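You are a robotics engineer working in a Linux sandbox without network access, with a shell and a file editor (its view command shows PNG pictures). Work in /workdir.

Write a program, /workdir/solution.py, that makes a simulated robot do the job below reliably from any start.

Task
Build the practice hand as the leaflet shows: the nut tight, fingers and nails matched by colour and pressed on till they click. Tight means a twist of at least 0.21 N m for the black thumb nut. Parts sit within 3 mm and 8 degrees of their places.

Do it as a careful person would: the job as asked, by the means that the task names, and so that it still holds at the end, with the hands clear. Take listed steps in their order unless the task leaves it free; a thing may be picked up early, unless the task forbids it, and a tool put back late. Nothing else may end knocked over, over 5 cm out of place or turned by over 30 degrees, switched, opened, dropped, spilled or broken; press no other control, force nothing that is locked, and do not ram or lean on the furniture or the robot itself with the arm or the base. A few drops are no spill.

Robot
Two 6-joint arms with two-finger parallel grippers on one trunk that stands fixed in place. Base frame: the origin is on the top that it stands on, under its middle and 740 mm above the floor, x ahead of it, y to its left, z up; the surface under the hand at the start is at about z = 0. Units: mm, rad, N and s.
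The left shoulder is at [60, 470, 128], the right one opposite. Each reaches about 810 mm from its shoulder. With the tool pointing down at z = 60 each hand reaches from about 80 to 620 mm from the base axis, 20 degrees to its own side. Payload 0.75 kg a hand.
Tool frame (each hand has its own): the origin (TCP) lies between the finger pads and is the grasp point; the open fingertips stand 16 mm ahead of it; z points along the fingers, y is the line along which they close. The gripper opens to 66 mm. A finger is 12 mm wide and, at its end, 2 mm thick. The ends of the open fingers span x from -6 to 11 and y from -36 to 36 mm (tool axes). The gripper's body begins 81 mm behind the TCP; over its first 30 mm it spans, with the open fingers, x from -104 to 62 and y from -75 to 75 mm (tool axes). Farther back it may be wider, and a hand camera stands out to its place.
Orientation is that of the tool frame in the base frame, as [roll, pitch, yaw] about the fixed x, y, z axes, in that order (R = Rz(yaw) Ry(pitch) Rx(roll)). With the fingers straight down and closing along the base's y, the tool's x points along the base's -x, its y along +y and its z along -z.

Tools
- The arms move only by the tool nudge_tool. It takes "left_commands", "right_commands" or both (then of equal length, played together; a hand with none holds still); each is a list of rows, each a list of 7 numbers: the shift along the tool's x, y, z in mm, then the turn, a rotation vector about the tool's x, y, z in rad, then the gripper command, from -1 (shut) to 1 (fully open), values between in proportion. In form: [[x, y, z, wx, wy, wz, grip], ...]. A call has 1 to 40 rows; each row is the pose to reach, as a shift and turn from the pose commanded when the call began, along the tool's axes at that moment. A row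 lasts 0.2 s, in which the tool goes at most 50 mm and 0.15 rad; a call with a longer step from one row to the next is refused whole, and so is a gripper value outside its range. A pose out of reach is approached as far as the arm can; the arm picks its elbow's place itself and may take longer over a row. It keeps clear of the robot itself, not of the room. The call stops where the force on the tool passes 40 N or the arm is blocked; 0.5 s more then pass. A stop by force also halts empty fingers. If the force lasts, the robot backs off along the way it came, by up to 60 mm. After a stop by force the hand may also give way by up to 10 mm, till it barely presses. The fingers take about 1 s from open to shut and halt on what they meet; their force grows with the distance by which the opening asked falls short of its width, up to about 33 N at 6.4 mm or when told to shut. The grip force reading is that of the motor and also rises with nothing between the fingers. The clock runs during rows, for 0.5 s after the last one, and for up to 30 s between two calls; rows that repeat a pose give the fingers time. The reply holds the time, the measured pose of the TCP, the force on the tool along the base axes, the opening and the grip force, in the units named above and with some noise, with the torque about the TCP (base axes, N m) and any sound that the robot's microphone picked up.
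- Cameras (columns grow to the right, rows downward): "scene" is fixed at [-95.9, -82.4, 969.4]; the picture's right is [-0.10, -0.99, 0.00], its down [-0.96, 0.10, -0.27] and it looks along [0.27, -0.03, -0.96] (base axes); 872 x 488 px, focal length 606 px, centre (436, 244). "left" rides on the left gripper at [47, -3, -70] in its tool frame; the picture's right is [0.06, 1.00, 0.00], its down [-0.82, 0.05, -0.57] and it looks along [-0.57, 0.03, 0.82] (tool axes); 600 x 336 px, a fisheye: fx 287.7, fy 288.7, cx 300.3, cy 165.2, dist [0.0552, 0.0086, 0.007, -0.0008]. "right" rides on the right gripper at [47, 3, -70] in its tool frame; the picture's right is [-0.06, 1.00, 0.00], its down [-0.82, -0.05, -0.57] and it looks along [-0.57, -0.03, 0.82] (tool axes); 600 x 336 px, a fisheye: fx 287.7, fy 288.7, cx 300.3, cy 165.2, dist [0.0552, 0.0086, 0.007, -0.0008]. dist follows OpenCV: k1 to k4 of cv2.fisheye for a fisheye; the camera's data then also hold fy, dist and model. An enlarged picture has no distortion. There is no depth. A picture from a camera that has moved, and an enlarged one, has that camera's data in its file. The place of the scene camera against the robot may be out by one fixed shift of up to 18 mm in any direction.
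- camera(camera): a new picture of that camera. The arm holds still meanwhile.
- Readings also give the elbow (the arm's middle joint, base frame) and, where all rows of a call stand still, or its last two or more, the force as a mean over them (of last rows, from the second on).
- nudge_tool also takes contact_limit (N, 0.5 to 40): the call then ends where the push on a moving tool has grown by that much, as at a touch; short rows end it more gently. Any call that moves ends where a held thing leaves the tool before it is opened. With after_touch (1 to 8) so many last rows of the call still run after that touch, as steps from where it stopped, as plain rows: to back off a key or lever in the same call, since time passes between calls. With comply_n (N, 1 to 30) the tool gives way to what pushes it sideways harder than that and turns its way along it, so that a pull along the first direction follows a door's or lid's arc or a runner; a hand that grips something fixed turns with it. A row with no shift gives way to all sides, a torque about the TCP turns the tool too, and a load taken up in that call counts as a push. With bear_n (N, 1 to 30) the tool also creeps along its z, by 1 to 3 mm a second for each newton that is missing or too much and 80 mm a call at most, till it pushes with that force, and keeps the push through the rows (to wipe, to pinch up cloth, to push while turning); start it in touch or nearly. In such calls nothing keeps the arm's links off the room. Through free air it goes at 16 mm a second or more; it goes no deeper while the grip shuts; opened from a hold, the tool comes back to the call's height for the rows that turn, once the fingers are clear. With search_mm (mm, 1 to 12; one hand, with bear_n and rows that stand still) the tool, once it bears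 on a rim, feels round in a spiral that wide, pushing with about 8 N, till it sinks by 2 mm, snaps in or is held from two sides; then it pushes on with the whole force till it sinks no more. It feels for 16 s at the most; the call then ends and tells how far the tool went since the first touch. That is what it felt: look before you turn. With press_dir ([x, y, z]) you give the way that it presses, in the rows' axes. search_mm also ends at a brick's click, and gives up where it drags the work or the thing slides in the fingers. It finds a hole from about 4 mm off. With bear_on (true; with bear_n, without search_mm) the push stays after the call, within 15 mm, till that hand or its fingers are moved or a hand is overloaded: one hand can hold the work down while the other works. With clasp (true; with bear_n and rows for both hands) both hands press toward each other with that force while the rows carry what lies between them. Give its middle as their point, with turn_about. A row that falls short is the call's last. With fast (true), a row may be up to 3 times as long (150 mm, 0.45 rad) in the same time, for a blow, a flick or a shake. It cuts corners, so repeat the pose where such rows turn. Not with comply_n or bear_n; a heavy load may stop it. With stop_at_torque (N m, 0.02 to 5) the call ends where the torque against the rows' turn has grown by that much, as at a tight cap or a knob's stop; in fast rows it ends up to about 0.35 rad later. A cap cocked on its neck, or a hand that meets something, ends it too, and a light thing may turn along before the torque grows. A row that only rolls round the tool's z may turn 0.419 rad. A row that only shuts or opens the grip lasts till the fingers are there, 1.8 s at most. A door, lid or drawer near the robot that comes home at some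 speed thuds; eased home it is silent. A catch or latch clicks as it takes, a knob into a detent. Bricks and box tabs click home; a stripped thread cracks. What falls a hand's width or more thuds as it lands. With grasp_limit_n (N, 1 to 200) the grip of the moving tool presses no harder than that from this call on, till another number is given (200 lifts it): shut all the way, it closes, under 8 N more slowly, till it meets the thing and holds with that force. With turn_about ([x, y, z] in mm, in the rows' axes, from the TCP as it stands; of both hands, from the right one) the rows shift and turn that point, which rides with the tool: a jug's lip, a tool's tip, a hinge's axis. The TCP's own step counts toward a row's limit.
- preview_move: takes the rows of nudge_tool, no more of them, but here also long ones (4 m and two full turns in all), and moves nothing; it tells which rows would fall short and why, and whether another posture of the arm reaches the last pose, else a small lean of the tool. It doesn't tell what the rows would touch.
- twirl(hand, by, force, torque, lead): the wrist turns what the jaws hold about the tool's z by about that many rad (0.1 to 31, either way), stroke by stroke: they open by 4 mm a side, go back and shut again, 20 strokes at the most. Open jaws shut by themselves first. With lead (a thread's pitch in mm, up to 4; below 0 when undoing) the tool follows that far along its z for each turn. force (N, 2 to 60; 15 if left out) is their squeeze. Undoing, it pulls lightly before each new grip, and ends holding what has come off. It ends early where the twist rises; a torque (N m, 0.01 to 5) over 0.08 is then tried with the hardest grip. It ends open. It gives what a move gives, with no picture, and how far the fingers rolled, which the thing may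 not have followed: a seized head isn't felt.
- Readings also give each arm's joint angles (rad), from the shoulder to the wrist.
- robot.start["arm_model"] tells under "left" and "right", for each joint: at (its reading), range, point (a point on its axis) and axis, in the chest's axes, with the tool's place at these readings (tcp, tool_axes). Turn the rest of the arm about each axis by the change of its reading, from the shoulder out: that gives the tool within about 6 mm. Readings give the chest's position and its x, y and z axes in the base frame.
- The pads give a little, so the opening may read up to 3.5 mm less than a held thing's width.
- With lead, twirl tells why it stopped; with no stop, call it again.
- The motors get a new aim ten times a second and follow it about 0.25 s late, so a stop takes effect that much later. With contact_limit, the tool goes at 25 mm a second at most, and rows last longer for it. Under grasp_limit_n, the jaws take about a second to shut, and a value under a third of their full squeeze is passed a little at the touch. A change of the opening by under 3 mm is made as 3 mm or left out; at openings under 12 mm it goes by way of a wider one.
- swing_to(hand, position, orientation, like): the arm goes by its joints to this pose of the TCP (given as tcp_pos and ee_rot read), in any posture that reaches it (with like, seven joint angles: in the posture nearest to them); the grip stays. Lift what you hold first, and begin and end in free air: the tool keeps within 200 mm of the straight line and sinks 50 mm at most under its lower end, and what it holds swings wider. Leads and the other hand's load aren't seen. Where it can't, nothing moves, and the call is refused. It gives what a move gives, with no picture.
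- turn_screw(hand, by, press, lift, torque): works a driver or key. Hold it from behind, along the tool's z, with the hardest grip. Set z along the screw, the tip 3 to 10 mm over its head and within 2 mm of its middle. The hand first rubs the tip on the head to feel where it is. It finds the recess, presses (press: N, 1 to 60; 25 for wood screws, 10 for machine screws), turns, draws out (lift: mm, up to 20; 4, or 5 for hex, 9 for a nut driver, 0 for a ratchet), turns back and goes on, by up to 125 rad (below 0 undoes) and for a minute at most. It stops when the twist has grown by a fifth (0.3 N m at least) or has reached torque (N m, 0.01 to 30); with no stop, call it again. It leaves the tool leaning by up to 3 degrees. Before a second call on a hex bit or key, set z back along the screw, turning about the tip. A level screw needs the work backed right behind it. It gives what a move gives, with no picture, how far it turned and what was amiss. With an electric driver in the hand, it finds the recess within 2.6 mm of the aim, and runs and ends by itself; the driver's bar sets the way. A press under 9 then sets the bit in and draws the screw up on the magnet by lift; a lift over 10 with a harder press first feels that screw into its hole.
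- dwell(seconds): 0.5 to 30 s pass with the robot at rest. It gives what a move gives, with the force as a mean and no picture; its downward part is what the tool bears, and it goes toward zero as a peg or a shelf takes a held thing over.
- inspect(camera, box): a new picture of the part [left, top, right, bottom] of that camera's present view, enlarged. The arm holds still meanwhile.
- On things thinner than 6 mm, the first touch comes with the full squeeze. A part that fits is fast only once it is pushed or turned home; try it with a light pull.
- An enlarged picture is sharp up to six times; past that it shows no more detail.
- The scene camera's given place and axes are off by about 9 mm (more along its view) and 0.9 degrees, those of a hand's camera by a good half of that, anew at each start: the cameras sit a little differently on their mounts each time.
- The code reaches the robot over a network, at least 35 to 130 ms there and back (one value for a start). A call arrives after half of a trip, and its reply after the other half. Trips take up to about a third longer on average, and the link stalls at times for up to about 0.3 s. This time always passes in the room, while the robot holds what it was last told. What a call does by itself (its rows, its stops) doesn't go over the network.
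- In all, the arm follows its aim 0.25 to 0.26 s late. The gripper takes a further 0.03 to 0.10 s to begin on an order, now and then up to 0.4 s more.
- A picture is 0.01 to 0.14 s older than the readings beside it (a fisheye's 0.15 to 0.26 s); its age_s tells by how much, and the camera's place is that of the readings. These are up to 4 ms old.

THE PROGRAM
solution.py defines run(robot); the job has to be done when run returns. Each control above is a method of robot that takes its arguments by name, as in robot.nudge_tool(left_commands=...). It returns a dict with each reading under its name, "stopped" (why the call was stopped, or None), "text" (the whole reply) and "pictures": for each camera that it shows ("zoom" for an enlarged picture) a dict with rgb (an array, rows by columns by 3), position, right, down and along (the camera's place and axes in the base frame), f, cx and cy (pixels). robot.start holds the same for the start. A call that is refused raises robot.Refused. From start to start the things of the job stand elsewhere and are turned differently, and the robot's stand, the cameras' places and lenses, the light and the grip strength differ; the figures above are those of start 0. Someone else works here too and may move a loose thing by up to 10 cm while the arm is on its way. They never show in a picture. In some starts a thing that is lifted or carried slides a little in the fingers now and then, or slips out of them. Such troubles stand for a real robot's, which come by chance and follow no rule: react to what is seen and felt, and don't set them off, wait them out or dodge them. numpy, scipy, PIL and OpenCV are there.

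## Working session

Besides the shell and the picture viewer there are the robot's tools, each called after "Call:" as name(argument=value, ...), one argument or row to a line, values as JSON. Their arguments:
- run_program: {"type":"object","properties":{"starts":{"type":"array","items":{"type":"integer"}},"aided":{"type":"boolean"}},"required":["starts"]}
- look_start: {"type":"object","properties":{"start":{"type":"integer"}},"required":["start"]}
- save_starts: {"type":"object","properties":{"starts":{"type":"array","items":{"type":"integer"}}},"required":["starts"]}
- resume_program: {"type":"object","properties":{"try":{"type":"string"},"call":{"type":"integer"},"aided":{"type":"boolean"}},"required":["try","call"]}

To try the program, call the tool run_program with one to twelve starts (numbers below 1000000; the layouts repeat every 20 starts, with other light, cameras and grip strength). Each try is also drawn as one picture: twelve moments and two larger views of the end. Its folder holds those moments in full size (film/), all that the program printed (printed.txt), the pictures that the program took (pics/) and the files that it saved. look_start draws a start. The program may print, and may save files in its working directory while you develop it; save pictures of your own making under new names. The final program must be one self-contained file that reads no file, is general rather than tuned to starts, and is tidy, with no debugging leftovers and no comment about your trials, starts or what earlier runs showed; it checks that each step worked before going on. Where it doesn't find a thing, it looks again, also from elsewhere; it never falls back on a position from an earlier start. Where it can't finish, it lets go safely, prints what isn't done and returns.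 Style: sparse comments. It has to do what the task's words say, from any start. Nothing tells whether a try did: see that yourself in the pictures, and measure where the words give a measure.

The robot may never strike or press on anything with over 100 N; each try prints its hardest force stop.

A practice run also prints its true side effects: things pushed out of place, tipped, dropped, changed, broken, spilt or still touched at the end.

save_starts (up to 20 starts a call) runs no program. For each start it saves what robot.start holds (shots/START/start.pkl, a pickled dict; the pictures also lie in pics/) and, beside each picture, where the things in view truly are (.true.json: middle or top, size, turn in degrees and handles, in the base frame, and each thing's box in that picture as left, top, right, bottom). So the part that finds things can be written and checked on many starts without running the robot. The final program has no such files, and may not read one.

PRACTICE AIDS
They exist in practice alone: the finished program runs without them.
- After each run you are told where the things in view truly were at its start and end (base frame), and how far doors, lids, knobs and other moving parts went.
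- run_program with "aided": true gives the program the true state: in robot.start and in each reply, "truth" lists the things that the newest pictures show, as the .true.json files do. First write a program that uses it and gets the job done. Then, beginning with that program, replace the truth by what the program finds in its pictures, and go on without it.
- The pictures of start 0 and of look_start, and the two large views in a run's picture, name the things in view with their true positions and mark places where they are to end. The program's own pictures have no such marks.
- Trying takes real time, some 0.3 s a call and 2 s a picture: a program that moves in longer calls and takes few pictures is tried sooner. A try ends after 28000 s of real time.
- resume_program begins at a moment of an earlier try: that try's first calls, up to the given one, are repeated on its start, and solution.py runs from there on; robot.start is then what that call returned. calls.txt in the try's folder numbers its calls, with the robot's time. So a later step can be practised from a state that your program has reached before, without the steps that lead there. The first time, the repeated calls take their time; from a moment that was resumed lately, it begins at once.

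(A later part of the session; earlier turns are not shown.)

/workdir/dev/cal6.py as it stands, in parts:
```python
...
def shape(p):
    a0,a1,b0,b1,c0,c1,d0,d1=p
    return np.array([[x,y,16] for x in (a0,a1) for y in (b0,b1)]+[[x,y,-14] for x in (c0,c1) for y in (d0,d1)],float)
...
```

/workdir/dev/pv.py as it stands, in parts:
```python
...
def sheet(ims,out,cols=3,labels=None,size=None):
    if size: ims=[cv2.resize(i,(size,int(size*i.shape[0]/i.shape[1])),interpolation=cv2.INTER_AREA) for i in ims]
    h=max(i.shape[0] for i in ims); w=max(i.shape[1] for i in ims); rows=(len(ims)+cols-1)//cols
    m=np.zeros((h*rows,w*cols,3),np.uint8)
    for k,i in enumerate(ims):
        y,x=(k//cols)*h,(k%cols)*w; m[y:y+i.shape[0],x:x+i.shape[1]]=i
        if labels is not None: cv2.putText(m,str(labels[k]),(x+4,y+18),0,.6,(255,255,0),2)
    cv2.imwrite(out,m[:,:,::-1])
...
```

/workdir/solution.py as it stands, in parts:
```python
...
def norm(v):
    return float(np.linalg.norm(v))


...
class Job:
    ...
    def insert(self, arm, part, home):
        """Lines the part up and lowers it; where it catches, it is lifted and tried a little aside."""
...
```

Call:
run_program(
  starts=[64,80,81,82,83,84,87,92,95,98,105,116],
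)

```text
start 64: the program ran to its end; ended at 1813 s after 1011 calls; force stops 0; side effects: none; picture: runs/065_start64/film.png
truly, at the start (base frame, mm): black trainer plate middle [238.0, -45.0, 44.0], turned -89.0 degrees; pink wrist block middle [163.0, 168.0, 18.0], turned -3.0 degrees; practice palm middle [285.0, 207.0, 19.0], turned 105.0 degrees; wrist washer middle [239.0, 90.0, 17.0], turned -89.0 degrees; black thumb nut middle [103.0, 82.0, 16.0], turned -153.0 degrees; practice thumb middle [295.0, -202.0, 16.0], turned 59.0 degrees; index finger middle [92.0, -208.0, 13.0], turned -170.0 degrees; middle finger middle [348.0, -214.0, 16.0], turned 9.0 degrees; ring finger middle [191.0, -213.0, 16.0], turned -7.0 degrees; little finger middle [243.0, -204.0, 16.0], turned -23.0 degrees; blue false nail middle [193.0, -308.0, 22.0], turned 59.0 degrees; green false nail middle [347.0, -306.0, 22.0], turned 25.0 degrees; yellow false nail middle [244.0, -306.0, 22.0], turned 9.0 degrees; orange false nail middle [297.0, -305.0, 22.0], turned -7.0 degrees; pink false nail middle [141.0, -309.0, 22.0], turned -23.0 degrees; hand parts board middle [241.0, -45.0, 11.0], turned -89.0 degrees
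truly, at the end (base frame, mm): black trainer plate middle [238.0, -47.0, 44.0], turned -89.0 degrees; pink wrist block middle [305.0, -46.0, 28.0], turned 91.0 degrees; practice palm middle [271.0, -39.0, 49.0], turned -90.0 degrees; wrist washer middle [322.0, -47.0, 61.0], turned -90.0 degrees; black thumb nut middle [323.0, -46.0, 69.0], turned -121.0 degrees; practice thumb middle [266.0, 18.0, 50.0], turned -90.0 degrees; index finger middle [191.0, -1.0, 50.0], turned -90.0 degrees; middle finger middle [178.0, -32.0, 50.0], turned -89.0 degrees; ring finger middle [181.0, -63.0, 50.0], turned -90.0 degrees; little finger middle [198.0, -91.0, 50.0], turned -90.0 degrees; blue false nail middle [250.0, 40.0, 55.0], turned -90.0 degrees; green false nail middle [160.0, 14.0, 56.0], turned -90.0 degrees; yellow false nail middle [141.0, -26.0, 54.0], turned -90.0 degrees; orange false nail middle [147.0, -69.0, 55.0], turned -90.0 degrees; pink false nail middle [173.0, -103.0, 54.0], turned -90.0 degrees; teal face towel middle [375.0, 419.0, 22.0], its own corners [[468.0, 491.0, 5.0], [379.0, 390.0, 3.0], [439.0, 387.0, 14.0], [277.0, 532.0, 3.0]], 24% lying open
The practice hand is built.

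start 80: the program ran to its end; ended at 1677 s after 945 calls; force stops 0; side effects: none; picture: runs/065_start80/film.png
truly, at the start (base frame, mm): black trainer plate middle [233.0, -40.0, 44.0], turned -90.0 degrees; pink wrist block middle [42.0, 184.0, 10.0], turned -4.0 degrees; practice palm middle [301.0, 205.0, 19.0], turned -76.0 degrees; wrist washer middle [235.0, 95.0, 17.0], turned -90.0 degrees; black thumb nut middle [165.0, 95.0, 16.0], turned -90.0 degrees; practice thumb middle [287.0, -197.0, 16.0], turned 58.0 degrees; index finger middle [131.0, -205.0, 16.0], turned 24.0 degrees; middle finger middle [340.0, -210.0, 16.0], turned 8.0 degrees; ring finger middle [183.0, -207.0, 16.0], turned -8.0 degrees; little finger middle [235.0, -198.0, 16.0], turned -24.0 degrees; blue false nail middle [184.0, -302.0, 22.0], turned 58.0 degrees; green false nail middle [338.0, -302.0, 22.0], turned 24.0 degrees; yellow false nail middle [235.0, -301.0, 22.0], turned 8.0 degrees; orange false nail middle [288.0, -301.0, 22.0], turned -8.0 degrees; pink false nail middle [132.0, -302.0, 22.0], turned -24.0 degrees; teal face towel middle [375.0, 419.0, 22.0], its own corners [[468.0, 492.0, 5.0], [379.0, 391.0, 3.0], [439.0, 387.0, 14.0], [277.0, 532.0, 3.0]], 24% lying open
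truly, at the end (base frame, mm): black trainer plate middle [232.0, -41.0, 44.0], turned -90.0 degrees; pink wrist block middle [298.0, -41.0, 28.0], turned 90.0 degrees; practice palm middle [265.0, -34.0, 49.0], turned -90.0 degrees; wrist washer middle [317.0, -40.0, 61.0], turned -93.0 degrees; black thumb nut middle [317.0, -41.0, 69.0], turned -115.0 degrees; practice thumb middle [260.0, 23.0, 50.0], turned -90.0 degrees; index finger middle [185.0, 5.0, 50.0], turned -90.0 degrees; middle finger middle [172.0, -25.0, 50.0], turned -90.0 degrees; ring finger middle [175.0, -57.0, 50.0], turned -90.0 degrees; little finger middle [192.0, -85.0, 50.0], turned -89.0 degrees; blue false nail middle [244.0, 46.0, 55.0], turned -91.0 degrees; green false nail middle [154.0, 20.0, 54.0], turned -90.0 degrees; yellow false nail middle [135.0, -19.0, 54.0], turned -90.0 degrees; orange false nail middle [141.0, -63.0, 54.0], turned -90.0 degrees; pink false nail middle [168.0, -98.0, 54.0], turned -88.0 degrees; teal face towel middle [375.0, 419.0, 22.0], its own corners [[468.0, 492.0, 5.0], [379.0, 391.0, 3.0], [439.0, 387.0, 14.0], [277.0, 532.0, 3.0]], 24% lying open
The practice hand is built.

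start 81: the program ran to its end; ended at 1727 s after 974 calls; force stops 0; side effects: none; picture: runs/065_start81/film.png
truly, at the start (base frame, mm): black trainer plate middle [245.0, -46.0, 44.0], turned -91.0 degrees; pink wrist block middle [135.0, 216.0, 18.0], turned -104.0 degrees; practice palm middle [294.0, 172.0, 19.0], turned -91.0 degrees; wrist washer middle [250.0, 89.0, 17.0], turned -91.0 degrees; black thumb nut middle [180.0, 90.0, 16.0], turned -91.0 degrees; practice thumb middle [296.0, -205.0, 16.0], turned 57.0 degrees; index finger middle [140.0, -209.0, 16.0], turned 23.0 degrees; middle finger middle [348.0, -219.0, 16.0], turned 7.0 degrees; ring finger middle [191.0, -212.0, 16.0], turned -9.0 degrees; little finger middle [244.0, -205.0, 16.0], turned -25.0 degrees; blue false nail middle [191.0, -308.0, 22.0], turned 57.0 degrees; green false nail middle [345.0, -310.0, 22.0], turned 23.0 degrees; yellow false nail middle [241.0, -307.0, 22.0], turned 7.0 degrees; orange false nail middle [294.0, -308.0, 22.0], turned -9.0 degrees; pink false nail middle [139.0, -306.0, 22.0], turned -25.0 degrees; teal face towel middle [375.0, 419.0, 22.0], its own corners [[468.0, 491.0, 5.0], [379.0, 390.0, 3.0], [439.0, 387.0, 14.0], [277.0, 532.0, 3.0]], 24% lying open
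truly, at the end (base frame, mm): black trainer plate middle [245.0, -47.0, 44.0], turned -91.0 degrees; pink wrist block middle [311.0, -48.0, 28.0], turned 88.0 degrees; practice palm middle [278.0, -39.0, 49.0], turned -91.0 degrees; wrist washer middle [330.0, -49.0, 61.0], turned -89.0 degrees; black thumb nut middle [330.0, -49.0, 69.0], turned -116.0 degrees; practice thumb middle [274.0, 17.0, 50.0], turned -91.0 degrees; index finger middle [199.0, 0.0, 50.0], turned -91.0 degrees; middle finger middle [185.0, -30.0, 50.0], turned -91.0 degrees; ring finger middle [187.0, -61.0, 50.0], turned -92.0 degrees; little finger middle [204.0, -89.0, 50.0], turned -91.0 degrees; blue false nail middle [259.0, 40.0, 54.0], turned -92.0 degrees; green false nail middle [168.0, 16.0, 54.0], turned -91.0 degrees; yellow false nail middle [148.0, -23.0, 54.0], turned -91.0 degrees; orange false nail middle [153.0, -65.0, 55.0], turned -92.0 degrees; pink false nail middle [179.0, -101.0, 56.0], turned -91.0 degrees; teal face towel middle [375.0, 419.0, 22.0], its own corners [[468.0, 491.0, 5.0], [379.0, 390.0, 3.0], [439.0, 387.0, 14.0], [277.0, 532.0, 3.0]], 24% lying open
The practice hand is built.

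start 82: the program ran to its end; ended at 1988 s after 1110 calls; force stops 0; side effects: none; picture: runs/065_start82/film.png
truly, at the start (base frame, mm): black trainer plate middle [235.0, -41.0, 44.0], turned -87.0 degrees; pink wrist block middle [114.0, 193.0, 18.0], turned 176.0 degrees; practice palm middle [269.0, 180.0, 19.0], turned -87.0 degrees; wrist washer middle [231.0, 94.0, 17.0], turned -87.0 degrees; black thumb nut middle [186.0, 88.0, 16.0], turned -79.0 degrees; practice thumb middle [297.0, -196.0, 16.0], turned 61.0 degrees; index finger middle [115.0, -199.0, 16.0], turned 129.0 degrees; middle finger middle [372.0, -216.0, 16.0], turned 6.0 degrees; ring finger middle [194.0, -211.0, 16.0], turned -5.0 degrees; little finger middle [245.0, -200.0, 16.0], turned -21.0 degrees; blue false nail middle [200.0, -306.0, 22.0], turned 61.0 degrees; green false nail middle [354.0, -297.0, 22.0], turned 27.0 degrees; yellow false nail middle [250.0, -302.0, 22.0], turned 11.0 degrees; orange false nail middle [303.0, -299.0, 22.0], turned -5.0 degrees; pink false nail middle [148.0, -308.0, 22.0], turned -21.0 degrees; teal face towel middle [375.0, 419.0, 22.0], its own corners [[468.0, 491.0, 5.0], [379.0, 390.0, 3.0], [439.0, 387.0, 14.0], [277.0, 532.0, 3.0]], 24% lying open
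truly, at the end (base frame, mm): black trainer plate middle [235.0, -44.0, 44.0], turned -88.0 degrees; pink wrist block middle [302.0, -40.0, 28.0], turned -88.0 degrees; practice palm middle [268.0, -34.0, 49.0], turned -88.0 degrees; wrist washer middle [320.0, -39.0, 61.0], turned -113.0 degrees; black thumb nut middle [320.0, -40.0, 69.0], turned 38.0 degrees; practice thumb middle [260.0, 22.0, 50.0], turned -88.0 degrees; index finger middle [186.0, 1.0, 50.0], turned -88.0 degrees; middle finger middle [174.0, -30.0, 50.0], turned -88.0 degrees; ring finger middle [178.0, -61.0, 50.0], turned -88.0 degrees; little finger middle [196.0, -89.0, 50.0], turned -87.0 degrees; blue false nail middle [244.0, 44.0, 54.0], turned -88.0 degrees; green false nail middle [155.0, 15.0, 54.0], turned -88.0 degrees; yellow false nail middle [137.0, -25.0, 54.0], turned -89.0 degrees; orange false nail middle [145.0, -68.0, 54.0], turned -90.0 degrees; pink false nail middle [173.0, -102.0, 56.0], turned -87.0 degrees; teal face towel middle [375.0, 419.0, 22.0], its own corners [[468.0, 491.0, 5.0], [379.0, 390.0, 3.0], [439.0, 387.0, 14.0], [277.0, 532.0, 3.0]], 24% lying open
Once more: the pink block slipped out.
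Once more: the palm slipped out.
The practice hand is built.

start 83: the program ran to its end; ended at 2062 s after 1136 calls; force stops 0; side effects: none; picture: runs/065_start83/film.png
truly, at the start (base frame, mm): black trainer plate middle [233.0, -40.0, 44.0], turned -90.0 degrees; pink wrist block middle [84.0, 178.0, 17.0], turned 126.0 degrees; practice palm middle [277.0, 180.0, 19.0], turned -90.0 degrees; wrist washer middle [235.0, 95.0, 17.0], turned -90.0 degrees; black thumb nut middle [165.0, 95.0, 16.0], turned -90.0 degrees; practice thumb middle [287.0, -197.0, 16.0], turned 58.0 degrees; index finger middle [131.0, -205.0, 16.0], turned 24.0 degrees; middle finger middle [340.0, -210.0, 16.0], turned 8.0 degrees; ring finger middle [183.0, -207.0, 16.0], turned -8.0 degrees; little finger middle [235.0, -198.0, 16.0], turned -24.0 degrees; blue false nail middle [184.0, -302.0, 22.0], turned 58.0 degrees; green false nail middle [338.0, -302.0, 22.0], turned 24.0 degrees; yellow false nail middle [235.0, -301.0, 22.0], turned 8.0 degrees; orange false nail middle [288.0, -301.0, 22.0], turned -8.0 degrees; pink false nail middle [132.0, -302.0, 22.0], turned -24.0 degrees; teal face towel middle [375.0, 419.0, 22.0], its own corners [[468.0, 492.0, 5.0], [379.0, 391.0, 3.0], [439.0, 387.0, 14.0], [277.0, 532.0, 3.0]], 24% lying open
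truly, at the end (base frame, mm): black trainer plate middle [232.0, -42.0, 44.0], turned -90.0 degrees; pink wrist block middle [298.0, -42.0, 28.0], turned -90.0 degrees; practice palm middle [265.0, -35.0, 49.0], turned -90.0 degrees; wrist washer middle [317.0, -42.0, 61.0], turned -85.0 degrees; black thumb nut middle [317.0, -42.0, 69.0], turned -114.0 degrees; practice thumb middle [260.0, 22.0, 50.0], turned -90.0 degrees; index finger middle [185.0, 4.0, 50.0], turned -90.0 degrees; middle finger middle [172.0, -26.0, 50.0], turned -90.0 degrees; ring finger middle [175.0, -58.0, 50.0], turned -90.0 degrees; little finger middle [192.0, -86.0, 50.0], turned -89.0 degrees; blue false nail middle [244.0, 45.0, 54.0], turned -90.0 degrees; green false nail middle [154.0, 19.0, 54.0], turned -90.0 degrees; yellow false nail middle [134.0, -20.0, 54.0], turned -91.0 degrees; orange false nail middle [141.0, -64.0, 55.0], turned -91.0 degrees; pink false nail middle [167.0, -99.0, 54.0], turned -89.0 degrees; teal face towel middle [375.0, 419.0, 22.0], its own corners [[468.0, 492.0, 5.0], [379.0, 391.0, 3.0], [439.0, 387.0, 14.0], [277.0, 532.0, 3.0]], 24% lying open
The practice hand is built.

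start 84: the program ran to its end; ended at 1860 s after 1018 calls; force stops 0; side effects: none; picture: runs/065_start84/film.png
truly, at the start (base frame, mm): black trainer plate middle [238.0, -45.0, 44.0], turned -89.0 degrees; pink wrist block middle [163.0, 168.0, 18.0], turned -3.0 degrees; practice palm middle [285.0, 207.0, 19.0], turned 105.0 degrees; wrist washer middle [239.0, 90.0, 17.0], turned -89.0 degrees; black thumb nut middle [103.0, 82.0, 16.0], turned -153.0 degrees; practice thumb middle [295.0, -202.0, 16.0], turned 59.0 degrees; index finger middle [92.0, -208.0, 13.0], turned -170.0 degrees; middle finger middle [348.0, -214.0, 16.0], turned 9.0 degrees; ring finger middle [191.0, -213.0, 16.0], turned -7.0 degrees; little finger middle [243.0, -204.0, 16.0], turned -23.0 degrees; blue false nail middle [193.0, -308.0, 22.0], turned 59.0 degrees; green false nail middle [347.0, -306.0, 22.0], turned 25.0 degrees; yellow false nail middle [244.0, -306.0, 22.0], turned 9.0 degrees; orange false nail middle [297.0, -305.0, 22.0], turned -7.0 degrees; pink false nail middle [141.0, -309.0, 22.0], turned -23.0 degrees; teal face towel middle [375.0, 419.0, 22.0], its own corners [[468.0, 491.0, 5.0], [379.0, 390.0, 3.0], [439.0, 387.0, 14.0], [277.0, 532.0, 3.0]], 24% lying open
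truly, at the end (base frame, mm): black trainer plate middle [238.0, -47.0, 44.0], turned -90.0 degrees; pink wrist block middle [304.0, -47.0, 28.0], turned 90.0 degrees; practice palm middle [271.0, -39.0, 49.0], turned -89.0 degrees; wrist washer middle [322.0, -47.0, 61.0], turned -96.0 degrees; black thumb nut middle [322.0, -47.0, 69.0], turned -115.0 degrees; practice thumb middle [264.0, 18.0, 50.0], turned -89.0 degrees; index finger middle [190.0, -2.0, 50.0], turned -89.0 degrees; middle finger middle [177.0, -32.0, 50.0], turned -89.0 degrees; ring finger middle [180.0, -63.0, 50.0], turned -89.0 degrees; little finger middle [197.0, -91.0, 50.0], turned -89.0 degrees; blue false nail middle [249.0, 40.0, 55.0], turned -90.0 degrees; green false nail middle [159.0, 13.0, 55.0], turned -89.0 degrees; yellow false nail middle [140.0, -27.0, 55.0], turned -89.0 degrees; orange false nail middle [147.0, -70.0, 54.0], turned -89.0 degrees; pink false nail middle [173.0, -104.0, 54.0], turned -89.0 degrees; teal face towel middle [375.0, 419.0, 22.0], its own corners [[468.0, 491.0, 5.0], [379.0, 390.0, 3.0], [439.0, 387.0, 14.0], [277.0, 532.0, 3.0]], 24% lying open
The practice hand is built.

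start 87: the program ran to its end; ended at 1727 s after 977 calls; force stops 0; side effects: none; picture: runs/065_start87/film.png
truly, at the start (base frame, mm): black trainer plate middle [233.0, -40.0, 44.0], turned -90.0 degrees; pink wrist block middle [117.0, 233.0, 18.0], turned -83.0 degrees; practice palm middle [274.0, 190.0, 19.0], turned 100.0 degrees; wrist washer middle [235.0, 95.0, 17.0], turned -90.0 degrees; black thumb nut middle [150.0, 91.0, 16.0], turned -149.0 degrees; practice thumb middle [287.0, -197.0, 16.0], turned 58.0 degrees; index finger middle [113.0, -222.0, 16.0], turned -177.0 degrees; middle finger middle [340.0, -210.0, 16.0], turned 8.0 degrees; ring finger middle [183.0, -207.0, 16.0], turned -8.0 degrees; little finger middle [235.0, -198.0, 16.0], turned -24.0 degrees; blue false nail middle [184.0, -302.0, 22.0], turned 58.0 degrees; green false nail middle [338.0, -302.0, 22.0], turned 24.0 degrees; yellow false nail middle [235.0, -301.0, 22.0], turned 8.0 degrees; orange false nail middle [288.0, -301.0, 22.0], turned -8.0 degrees; pink false nail middle [132.0, -302.0, 22.0], turned -24.0 degrees; teal face towel middle [375.0, 419.0, 22.0], its own corners [[468.0, 492.0, 5.0], [379.0, 391.0, 3.0], [439.0, 387.0, 14.0], [277.0, 532.0, 3.0]], 24% lying open
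truly, at the end (base frame, mm): black trainer plate middle [232.0, -40.0, 44.0], turned -90.0 degrees; pink wrist block middle [299.0, -41.0, 28.0], turned 90.0 degrees; practice palm middle [265.0, -33.0, 49.0], turned -90.0 degrees; wrist washer middle [317.0, -41.0, 61.0], turned -85.0 degrees; black thumb nut middle [317.0, -41.0, 69.0], turned 170.0 degrees; practice thumb middle [260.0, 23.0, 50.0], turned -90.0 degrees; index finger middle [185.0, 4.0, 50.0], turned -90.0 degrees; middle finger middle [172.0, -26.0, 50.0], turned -89.0 degrees; ring finger middle [175.0, -58.0, 50.0], turned -89.0 degrees; little finger middle [192.0, -85.0, 50.0], turned -90.0 degrees; blue false nail middle [244.0, 46.0, 55.0], turned -90.0 degrees; green false nail middle [154.0, 19.0, 54.0], turned -89.0 degrees; yellow false nail middle [135.0, -20.0, 54.0], turned -90.0 degrees; orange false nail middle [141.0, -64.0, 54.0], turned -89.0 degrees; pink false nail middle [168.0, -98.0, 54.0], turned -90.0 degrees; teal face towel middle [375.0, 419.0, 22.0], its own corners [[468.0, 492.0, 5.0], [379.0, 391.0, 3.0], [439.0, 387.0, 14.0], [277.0, 532.0, 3.0]], 24% lying open
The practice hand is built.

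start 92: the program ran to its end; ended at 1837 s after 1059 calls; force stops 0; side effects: none; picture: runs/065_start92/film.png
truly, at the start (base frame, mm): black trainer plate middle [245.0, -57.0, 44.0], turned -89.0 degrees; pink wrist block middle [153.0, 234.0, 18.0], turned -48.0 degrees; practice palm middle [288.0, 164.0, 19.0], turned -89.0 degrees; wrist washer middle [246.0, 78.0, 17.0], turned -89.0 degrees; black thumb nut middle [176.0, 78.0, 16.0], turned -89.0 degrees; practice thumb middle [301.0, -213.0, 16.0], turned 59.0 degrees; index finger middle [146.0, -223.0, 16.0], turned 25.0 degrees; middle finger middle [354.0, -225.0, 16.0], turned 9.0 degrees; ring finger middle [197.0, -224.0, 16.0], turned -7.0 degrees; little finger middle [249.0, -215.0, 16.0], turned -23.0 degrees; blue false nail middle [200.0, -319.0, 22.0], turned 59.0 degrees; green false nail middle [354.0, -317.0, 22.0], turned 25.0 degrees; yellow false nail middle [250.0, -317.0, 22.0], turned 9.0 degrees; orange false nail middle [303.0, -316.0, 22.0], turned -7.0 degrees; pink false nail middle [148.0, -319.0, 22.0], turned -23.0 degrees; hand parts board middle [248.0, -57.0, 11.0], turned -89.0 degrees
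truly, at the end (base frame, mm): black trainer plate middle [245.0, -58.0, 44.0], turned -90.0 degrees; pink wrist block middle [312.0, -57.0, 28.0], turned -90.0 degrees; practice palm middle [278.0, -49.0, 49.0], turned -90.0 degrees; wrist washer middle [330.0, -57.0, 61.0], turned -92.0 degrees; black thumb nut middle [330.0, -57.0, 69.0], turned -92.0 degrees; practice thumb middle [272.0, 8.0, 50.0], turned -90.0 degrees; index finger middle [198.0, -11.0, 50.0], turned -90.0 degrees; middle finger middle [184.0, -41.0, 50.0], turned -90.0 degrees; ring finger middle [187.0, -73.0, 50.0], turned -89.0 degrees; little finger middle [204.0, -101.0, 50.0], turned -90.0 degrees; blue false nail middle [257.0, 30.0, 55.0], turned -90.0 degrees; green false nail middle [166.0, 4.0, 54.0], turned -90.0 degrees; yellow false nail middle [147.0, -35.0, 54.0], turned -90.0 degrees; orange false nail middle [154.0, -79.0, 54.0], turned -89.0 degrees; pink false nail middle [180.0, -113.0, 55.0], turned -90.0 degrees; teal face towel middle [375.0, 419.0, 22.0], its own corners [[468.0, 492.0, 5.0], [379.0, 391.0, 3.0], [439.0, 387.0, 14.0], [277.0, 532.0, 3.0]], 24% lying open
The practice hand is built.

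start 95: the program ran to its end; ended at 1725 s after 975 calls; force stops 0; side effects: none; picture: runs/065_start95/film.png
truly, at the start (base frame, mm): black trainer plate middle [243.0, -35.0, 44.0], turned -90.0 degrees; pink wrist block middle [189.0, 222.0, 18.0], turned -167.0 degrees; practice palm middle [312.0, 200.0, 19.0], turned 97.0 degrees; wrist washer middle [245.0, 100.0, 17.0], turned -90.0 degrees; black thumb nut middle [175.0, 99.0, 16.0], turned -90.0 degrees; practice thumb middle [298.0, -192.0, 16.0], turned 58.0 degrees; index finger middle [143.0, -201.0, 16.0], turned 24.0 degrees; middle finger middle [351.0, -205.0, 16.0], turned 8.0 degrees; ring finger middle [194.0, -203.0, 16.0], turned -8.0 degrees; little finger middle [246.0, -194.0, 16.0], turned -24.0 degrees; blue false nail middle [196.0, -298.0, 22.0], turned 58.0 degrees; green false nail middle [350.0, -297.0, 22.0], turned 24.0 degrees; yellow false nail middle [246.0, -296.0, 22.0], turned 8.0 degrees; orange false nail middle [299.0, -296.0, 22.0], turned -8.0 degrees; pink false nail middle [144.0, -298.0, 22.0], turned -24.0 degrees; hand parts board middle [245.0, -35.0, 11.0], turned -90.0 degrees
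truly, at the end (base frame, mm): black trainer plate middle [243.0, -36.0, 44.0], turned -90.0 degrees; pink wrist block middle [309.0, -37.0, 28.0], turned -90.0 degrees; practice palm middle [276.0, -29.0, 49.0], turned -90.0 degrees; wrist washer middle [327.0, -37.0, 61.0], turned -84.0 degrees; black thumb nut middle [327.0, -36.0, 69.0], turned -144.0 degrees; practice thumb middle [270.0, 28.0, 50.0], turned -90.0 degrees; index finger middle [196.0, 9.0, 50.0], turned -90.0 degrees; middle finger middle [182.0, -21.0, 50.0], turned -90.0 degrees; ring finger middle [185.0, -53.0, 50.0], turned -90.0 degrees; little finger middle [202.0, -80.0, 50.0], turned -90.0 degrees; blue false nail middle [255.0, 50.0, 56.0], turned -90.0 degrees; green false nail middle [165.0, 24.0, 55.0], turned -90.0 degrees; yellow false nail middle [145.0, -14.0, 55.0], turned -91.0 degrees; orange false nail middle [152.0, -58.0, 55.0], turned -90.0 degrees; pink false nail middle [178.0, -93.0, 54.0], turned -89.0 degrees; teal face towel middle [375.0, 419.0, 22.0], its own corners [[468.0, 492.0, 5.0], [379.0, 391.0, 3.0], [439.0, 387.0, 14.0], [277.0, 532.0, 3.0]], 24% lying open
Once more: the green finger slipped out.
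The practice hand is built.

start 98: the program ran to its end; ended at 1803 s after 1005 calls; force stops 0; side effects: none; picture: runs/065_start98/film.png
truly, at the start (base frame, mm): black trainer plate middle [243.0, -54.0, 44.0], turned -90.0 degrees; pink wrist block middle [30.0, 184.0, 10.0], turned -33.0 degrees; practice palm middle [289.0, 165.0, 19.0], turned -90.0 degrees; wrist washer middle [246.0, 81.0, 17.0], turned -90.0 degrees; black thumb nut middle [98.0, 82.0, 11.0], turned 90.0 degrees; practice thumb middle [296.0, -212.0, 16.0], turned 58.0 degrees; index finger middle [101.0, -223.0, 16.0], turned 104.0 degrees; middle finger middle [348.0, -225.0, 16.0], turned 8.0 degrees; ring finger middle [191.0, -221.0, 16.0], turned -8.0 degrees; little finger middle [243.0, -213.0, 16.0], turned -24.0 degrees; blue false nail middle [192.0, -316.0, 22.0], turned 58.0 degrees; green false nail middle [346.0, -317.0, 22.0], turned 24.0 degrees; yellow false nail middle [243.0, -315.0, 22.0], turned 8.0 degrees; orange false nail middle [295.0, -315.0, 22.0], turned -8.0 degrees; pink false nail middle [140.0, -315.0, 22.0], turned -24.0 degrees; teal face towel middle [375.0, 419.0, 22.0], its own corners [[468.0, 492.0, 5.0], [379.0, 391.0, 3.0], [439.0, 387.0, 14.0], [277.0, 532.0, 3.0]], 24% lying open
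truly, at the end (base frame, mm): black trainer plate middle [242.0, -55.0, 44.0], turned -91.0 degrees; pink wrist block middle [308.0, -55.0, 28.0], turned 89.0 degrees; practice palm middle [275.0, -47.0, 49.0], turned -90.0 degrees; wrist washer middle [327.0, -56.0, 61.0], turned -84.0 degrees; black thumb nut middle [327.0, -56.0, 69.0], turned 158.0 degrees; practice thumb middle [270.0, 9.0, 50.0], turned -90.0 degrees; index finger middle [195.0, -8.0, 50.0], turned -90.0 degrees; middle finger middle [182.0, -38.0, 50.0], turned -91.0 degrees; ring finger middle [184.0, -70.0, 50.0], turned -90.0 degrees; little finger middle [201.0, -98.0, 50.0], turned -90.0 degrees; blue false nail middle [255.0, 32.0, 54.0], turned -91.0 degrees; green false nail middle [164.0, 7.0, 54.0], turned -91.0 degrees; yellow false nail middle [145.0, -32.0, 54.0], turned -91.0 degrees; orange false nail middle [150.0, -76.0, 55.0], turned -91.0 degrees; pink false nail middle [177.0, -111.0, 55.0], turned -89.0 degrees; teal face towel middle [375.0, 419.0, 22.0], its own corners [[468.0, 492.0, 5.0], [379.0, 391.0, 3.0], [439.0, 387.0, 14.0], [277.0, 532.0, 3.0]], 24% lying open
The practice hand is built.

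start 105: the program ran to its end; ended at 1767 s after 977 calls; force stops 0; side effects: none; picture: runs/065_start105/film.png
truly, at the start (base frame, mm): black trainer plate middle [232.0, -40.0, 44.0], turned -90.0 degrees; pink wrist block middle [99.0, 229.0, 18.0], turned 35.0 degrees; practice palm middle [278.0, 180.0, 19.0], turned -90.0 degrees; wrist washer middle [235.0, 95.0, 17.0], turned -90.0 degrees; black thumb nut middle [85.0, 91.0, 10.0], turned 29.0 degrees; practice thumb middle [287.0, -197.0, 16.0], turned 58.0 degrees; index finger middle [88.0, -199.0, 14.0], turned -171.0 degrees; middle finger middle [340.0, -210.0, 16.0], turned 8.0 degrees; ring finger middle [183.0, -207.0, 16.0], turned -8.0 degrees; little finger middle [235.0, -198.0, 16.0], turned -24.0 degrees; blue false nail middle [184.0, -302.0, 22.0], turned 58.0 degrees; green false nail middle [338.0, -302.0, 22.0], turned 24.0 degrees; yellow false nail middle [235.0, -301.0, 22.0], turned 8.0 degrees; orange false nail middle [287.0, -301.0, 22.0], turned -8.0 degrees; pink false nail middle [132.0, -302.0, 22.0], turned -24.0 degrees; teal face towel middle [375.0, 419.0, 22.0], its own corners [[468.0, 491.0, 5.0], [379.0, 390.0, 3.0], [439.0, 387.0, 14.0], [277.0, 532.0, 3.0]], 24% lying open
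truly, at the end (base frame, mm): black trainer plate middle [232.0, -42.0, 44.0], turned -90.0 degrees; pink wrist block middle [298.0, -43.0, 28.0], turned -90.0 degrees; practice palm middle [266.0, -34.0, 49.0], turned -90.0 degrees; wrist washer middle [316.0, -42.0, 61.0], turned -93.0 degrees; black thumb nut middle [317.0, -42.0, 69.0], turned 113.0 degrees; practice thumb middle [260.0, 22.0, 50.0], turned -90.0 degrees; index finger middle [186.0, 5.0, 50.0], turned -91.0 degrees; middle finger middle [172.0, -25.0, 50.0], turned -91.0 degrees; ring finger middle [175.0, -57.0, 50.0], turned -91.0 degrees; little finger middle [192.0, -85.0, 50.0], turned -90.0 degrees; blue false nail middle [245.0, 45.0, 54.0], turned -90.0 degrees; green false nail middle [155.0, 20.0, 54.0], turned -91.0 degrees; yellow false nail middle [135.0, -18.0, 55.0], turned -92.0 degrees; orange false nail middle [141.0, -62.0, 54.0], turned -91.0 degrees; pink false nail middle [167.0, -97.0, 54.0], turned -90.0 degrees; teal face towel middle [375.0, 419.0, 22.0], its own corners [[468.0, 491.0, 5.0], [379.0, 390.0, 3.0], [439.0, 387.0, 14.0], [277.0, 532.0, 3.0]], 24% lying open
The practice hand is built.

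start 116: the program ran to its end; ended at 2031 s after 1133 calls; force stops 0; side effects: none; picture: runs/065_start116/film.png
truly, at the start (base frame, mm): black trainer plate middle [233.0, -40.0, 44.0], turned -90.0 degrees; pink wrist block middle [76.0, 157.0, 15.0], turned -33.0 degrees; practice palm middle [277.0, 180.0, 19.0], turned -90.0 degrees; wrist washer middle [235.0, 95.0, 17.0], turned -90.0 degrees; black thumb nut middle [165.0, 95.0, 16.0], turned -90.0 degrees; practice thumb middle [287.0, -197.0, 16.0], turned 58.0 degrees; index finger middle [108.0, -206.0, 16.0], turned 158.0 degrees; middle finger middle [399.0, -250.0, 9.0], turned -98.0 degrees; ring finger middle [183.0, -207.0, 16.0], turned -8.0 degrees; little finger middle [235.0, -198.0, 16.0], turned -24.0 degrees; blue false nail middle [184.0, -302.0, 22.0], turned 58.0 degrees; green false nail middle [338.0, -302.0, 22.0], turned 24.0 degrees; yellow false nail middle [235.0, -301.0, 22.0], turned 8.0 degrees; orange false nail middle [288.0, -301.0, 22.0], turned -8.0 degrees; pink false nail middle [132.0, -302.0, 22.0], turned -24.0 degrees; hand parts board middle [235.0, -40.0, 11.0], turned -90.0 degrees
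truly, at the end (base frame, mm): black trainer plate middle [232.0, -41.0, 44.0], turned -90.0 degrees; pink wrist block middle [299.0, -41.0, 28.0], turned 90.0 degrees; practice palm middle [265.0, -33.0, 49.0], turned -91.0 degrees; wrist washer middle [317.0, -42.0, 61.0], turned -76.0 degrees; black thumb nut middle [317.0, -41.0, 69.0], turned 112.0 degrees; practice thumb middle [260.0, 24.0, 50.0], turned -91.0 degrees; index finger middle [185.0, 7.0, 50.0], turned -90.0 degrees; middle finger middle [171.0, -24.0, 50.0], turned -89.0 degrees; ring finger middle [174.0, -55.0, 50.0], turned -90.0 degrees; little finger middle [191.0, -83.0, 50.0], turned -91.0 degrees; blue false nail middle [245.0, 47.0, 54.0], turned -91.0 degrees; green false nail middle [154.0, 22.0, 54.0], turned -91.0 degrees; yellow false nail middle [134.0, -19.0, 54.0], turned -90.0 degrees; orange false nail middle [140.0, -61.0, 54.0], turned -90.0 degrees; pink false nail middle [166.0, -95.0, 55.0], turned -90.0 degrees; teal face towel middle [375.0, 419.0, 22.0], its own corners [[468.0, 492.0, 5.0], [379.0, 391.0, 3.0], [439.0, 387.0, 14.0], [277.0, 532.0, 3.0]], 24% lying open
Once more: the washer has shifted in the jaws.
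The practice hand is built.
```

```bash
cd /workdir; cmp solution.py src/final_v12.py && cmp solution.py runs/065_start116/solution.py && echo same; python3 - <<'E'
import numpy as np,cv2,sys,glob
ideal=np.array([(244,46),(154,20),(134,-19),(141,-62),(167,-97),(317,-41)])-(232,-41)
R={64:((238,-47,-89),[(250,40),(160,14),(141,-26),(147,-69),(173,-103),(323,-46)]),
80:((232,-41,-90),[(244,46),(154,20),(135,-19),(141,-63),(168,-98),(317,-41)]),
81:((245,-47,-91),[(259,40),(168,16),(148,-23),(153,-65),(179,-101),(330,-49)]),
82:((235,-44,-88),[(244,44),(155,15),(137,-25),(145,-68),(173,-102),(320,-40)]),
83:((232,-42,-90),[(244,45),(154,19),(134,-20),(141,-64),(167,-99),(317,-42)]),
84:((238,-47,-90),[(249,40),(159,13),(140,-27),(147,-70),(173,-104),(322,-47)]),
87:((232,-40,-90),[(244,46),(154,19),(135,-20),(141,-64),(168,-98),(317,-41)]),
92:((245,-58,-90),[(257,30),(166,4),(147,-35),(154,-79),(180,-113),(330,-57)]),
95:((243,-36,-90),[(255,50),(165,24),(145,-14),(152,-58),(178,-93),(327,-36)]),
98:((242,-55,-91),[(255,32),(164,7),(145,-32),(150,-76),(177,-111),(327,-56)]),
105:((232,-42,-90),[(245,45),(155,20),(135,-18),(141,-62),(167,-97),(317,-42)]),
116:((232,-41,-90),[(245,47),(154,22),(134,-19),(140,-61),(166,-95),(317,-41)])}
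for k,((x,y,a),P) in R.items():
    a=np.radians(a+90); M=np.array([[np.cos(a),-np.sin(a)],[np.sin(a),np.cos(a)]])
    print(k,np.linalg.norm(np.array(P)-(x,y)-ideal@M.T,axis=1).round(1))
sys.path.insert(0,'/workdir/dev'); from pv import sheet
ims=[]
for k in R:
    im=cv2.imread(sorted(glob.glob(f'runs/065_start{k}/film/*.png'))[-1])[:,:,::-1]; h,w=im.shape[:2]
    ims.append(np.ascontiguousarray(im[int(.12*h):int(.92*h),int(.27*w):int(.27*w)+int(.8*h)]))
sheet(ims,'/workdir/v/a.png',4,[str(k) for k in R],420)
E
grep -nE "pickle|open\(|note\(|truth|aided|start [0-9]" solution.py; grep -nE "^\s*#|  # " solution.py | grep -v -- '-----'
```

```text
same
64 [1.5 1.7 1.5 0.7 1.5 0.5]
80 [0.  0.  1.  1.  1.4 0. ]
81 [0.5 0.7 0.7 1.6 0.9 0.5]
82 [0.6 0.8 0.8 0.3 1.  1. ]
83 [0. 0. 0. 1. 1. 0.]
84 [1.  1.4 2.  2.  1.  1. ]
87 [1.  2.  2.2 3.  2.2 1. ]
92 [1.  1.4 1.  0.  1.  1. ]
95 [1. 1. 0. 1. 1. 1.]
98 [0.6 1.1 0.9 1.7 1.5 0.5]
105 [1.  1.4 2.2 1.  1.  0. ]
116 [1.4 2.  0.  1.4 2.2 0. ]
313:        # the logarithm finds an edge in any light, but shifts it toward the dark side
871:        time.sleep(.35)  # a picture is older than its readings, so the arm has to be at rest
1515:        height, aside = part.rise, 4 * (part in FINGERS) * (self.at[PLATE] @ home)[:2, 0]  # away from the palm's edge
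```

View /workdir/v/a.png

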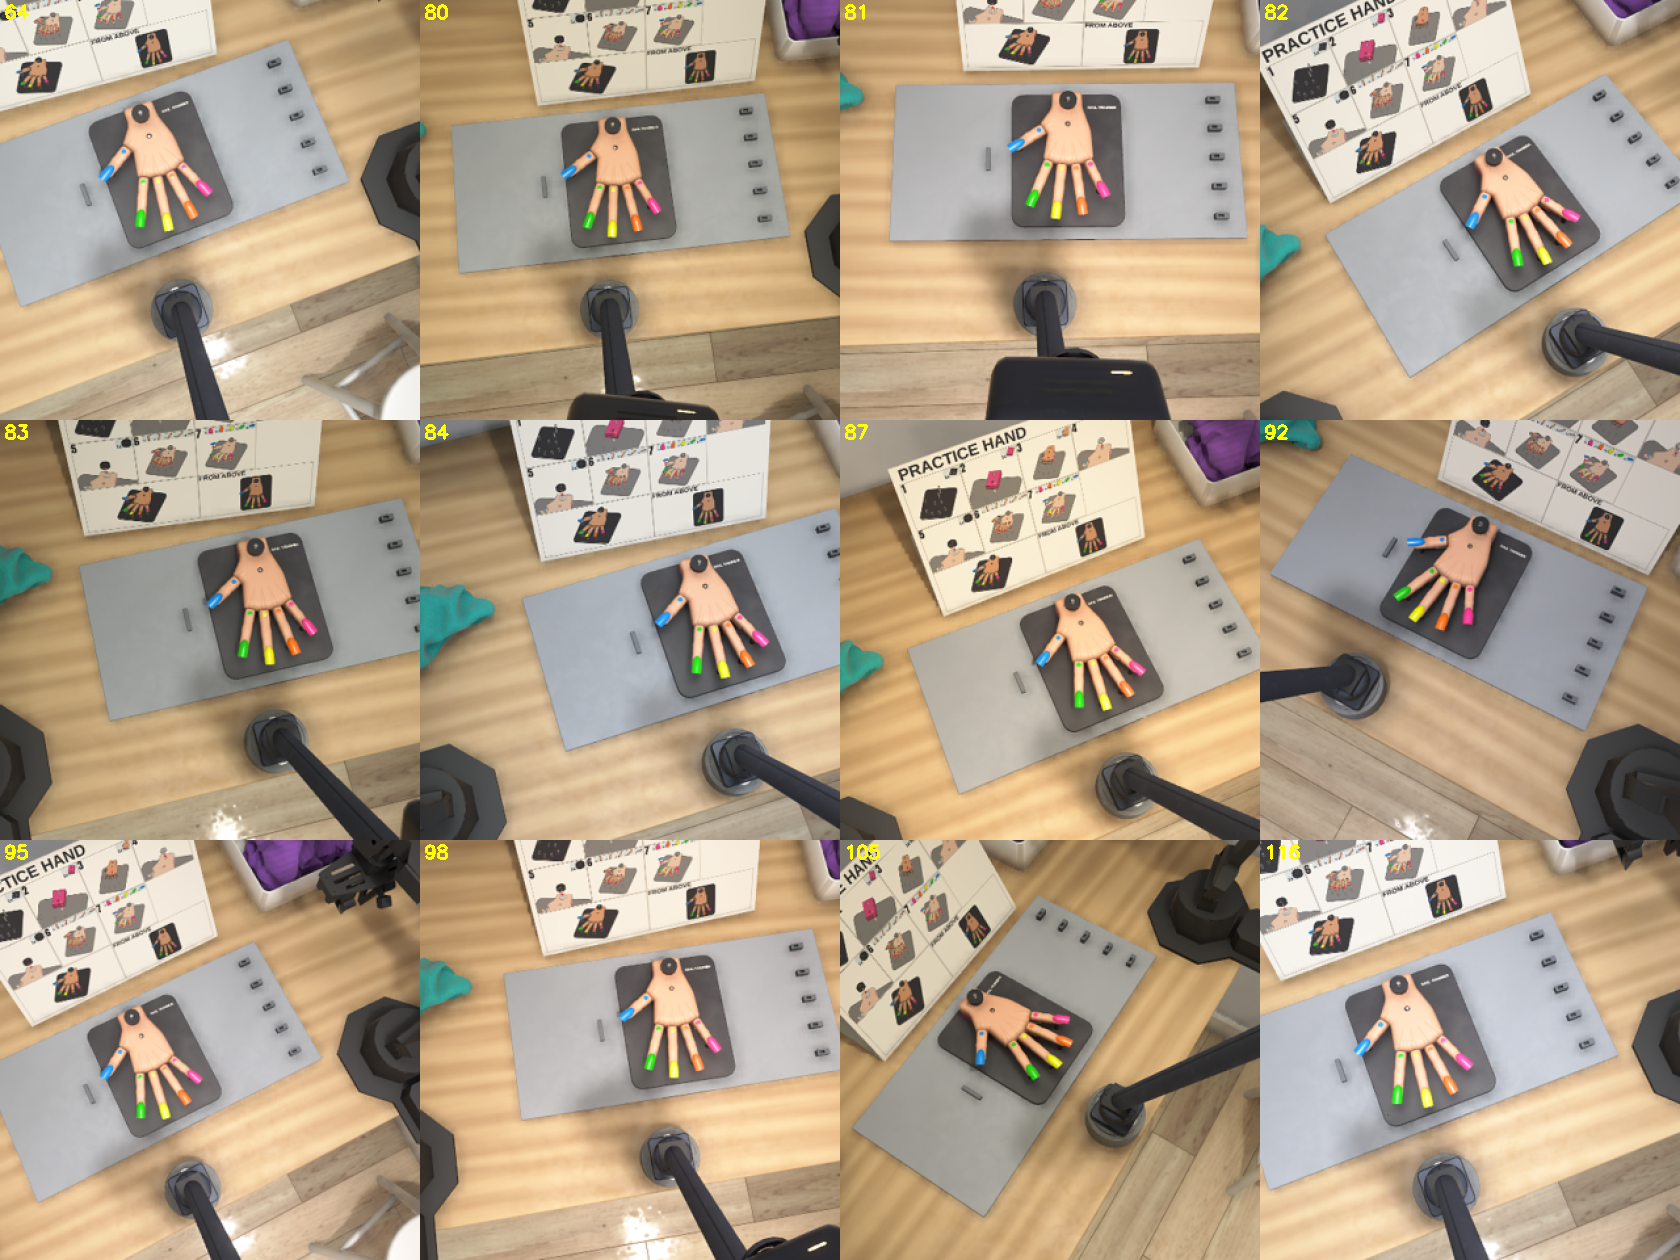

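```bash
cd /workdir && cmp solution.py src/final_v12.py && echo same && python3 -m py_compile solution.py && wc -l solution.py && grep -nE "open\(|pickle|truth|imwrite|np\.save|np\.load|\.save\(" solution.py; grep -nE "^(import|from) " solution.py
```

```text
same
1760 solution.py
1:import re
2:import time
4:import cv2
5:import numpy as np
6:from scipy.optimize import least_squares
7:from scipy.spatial import ConvexHull
8:from scipy.spatial.transform import Rotation as Rot
```

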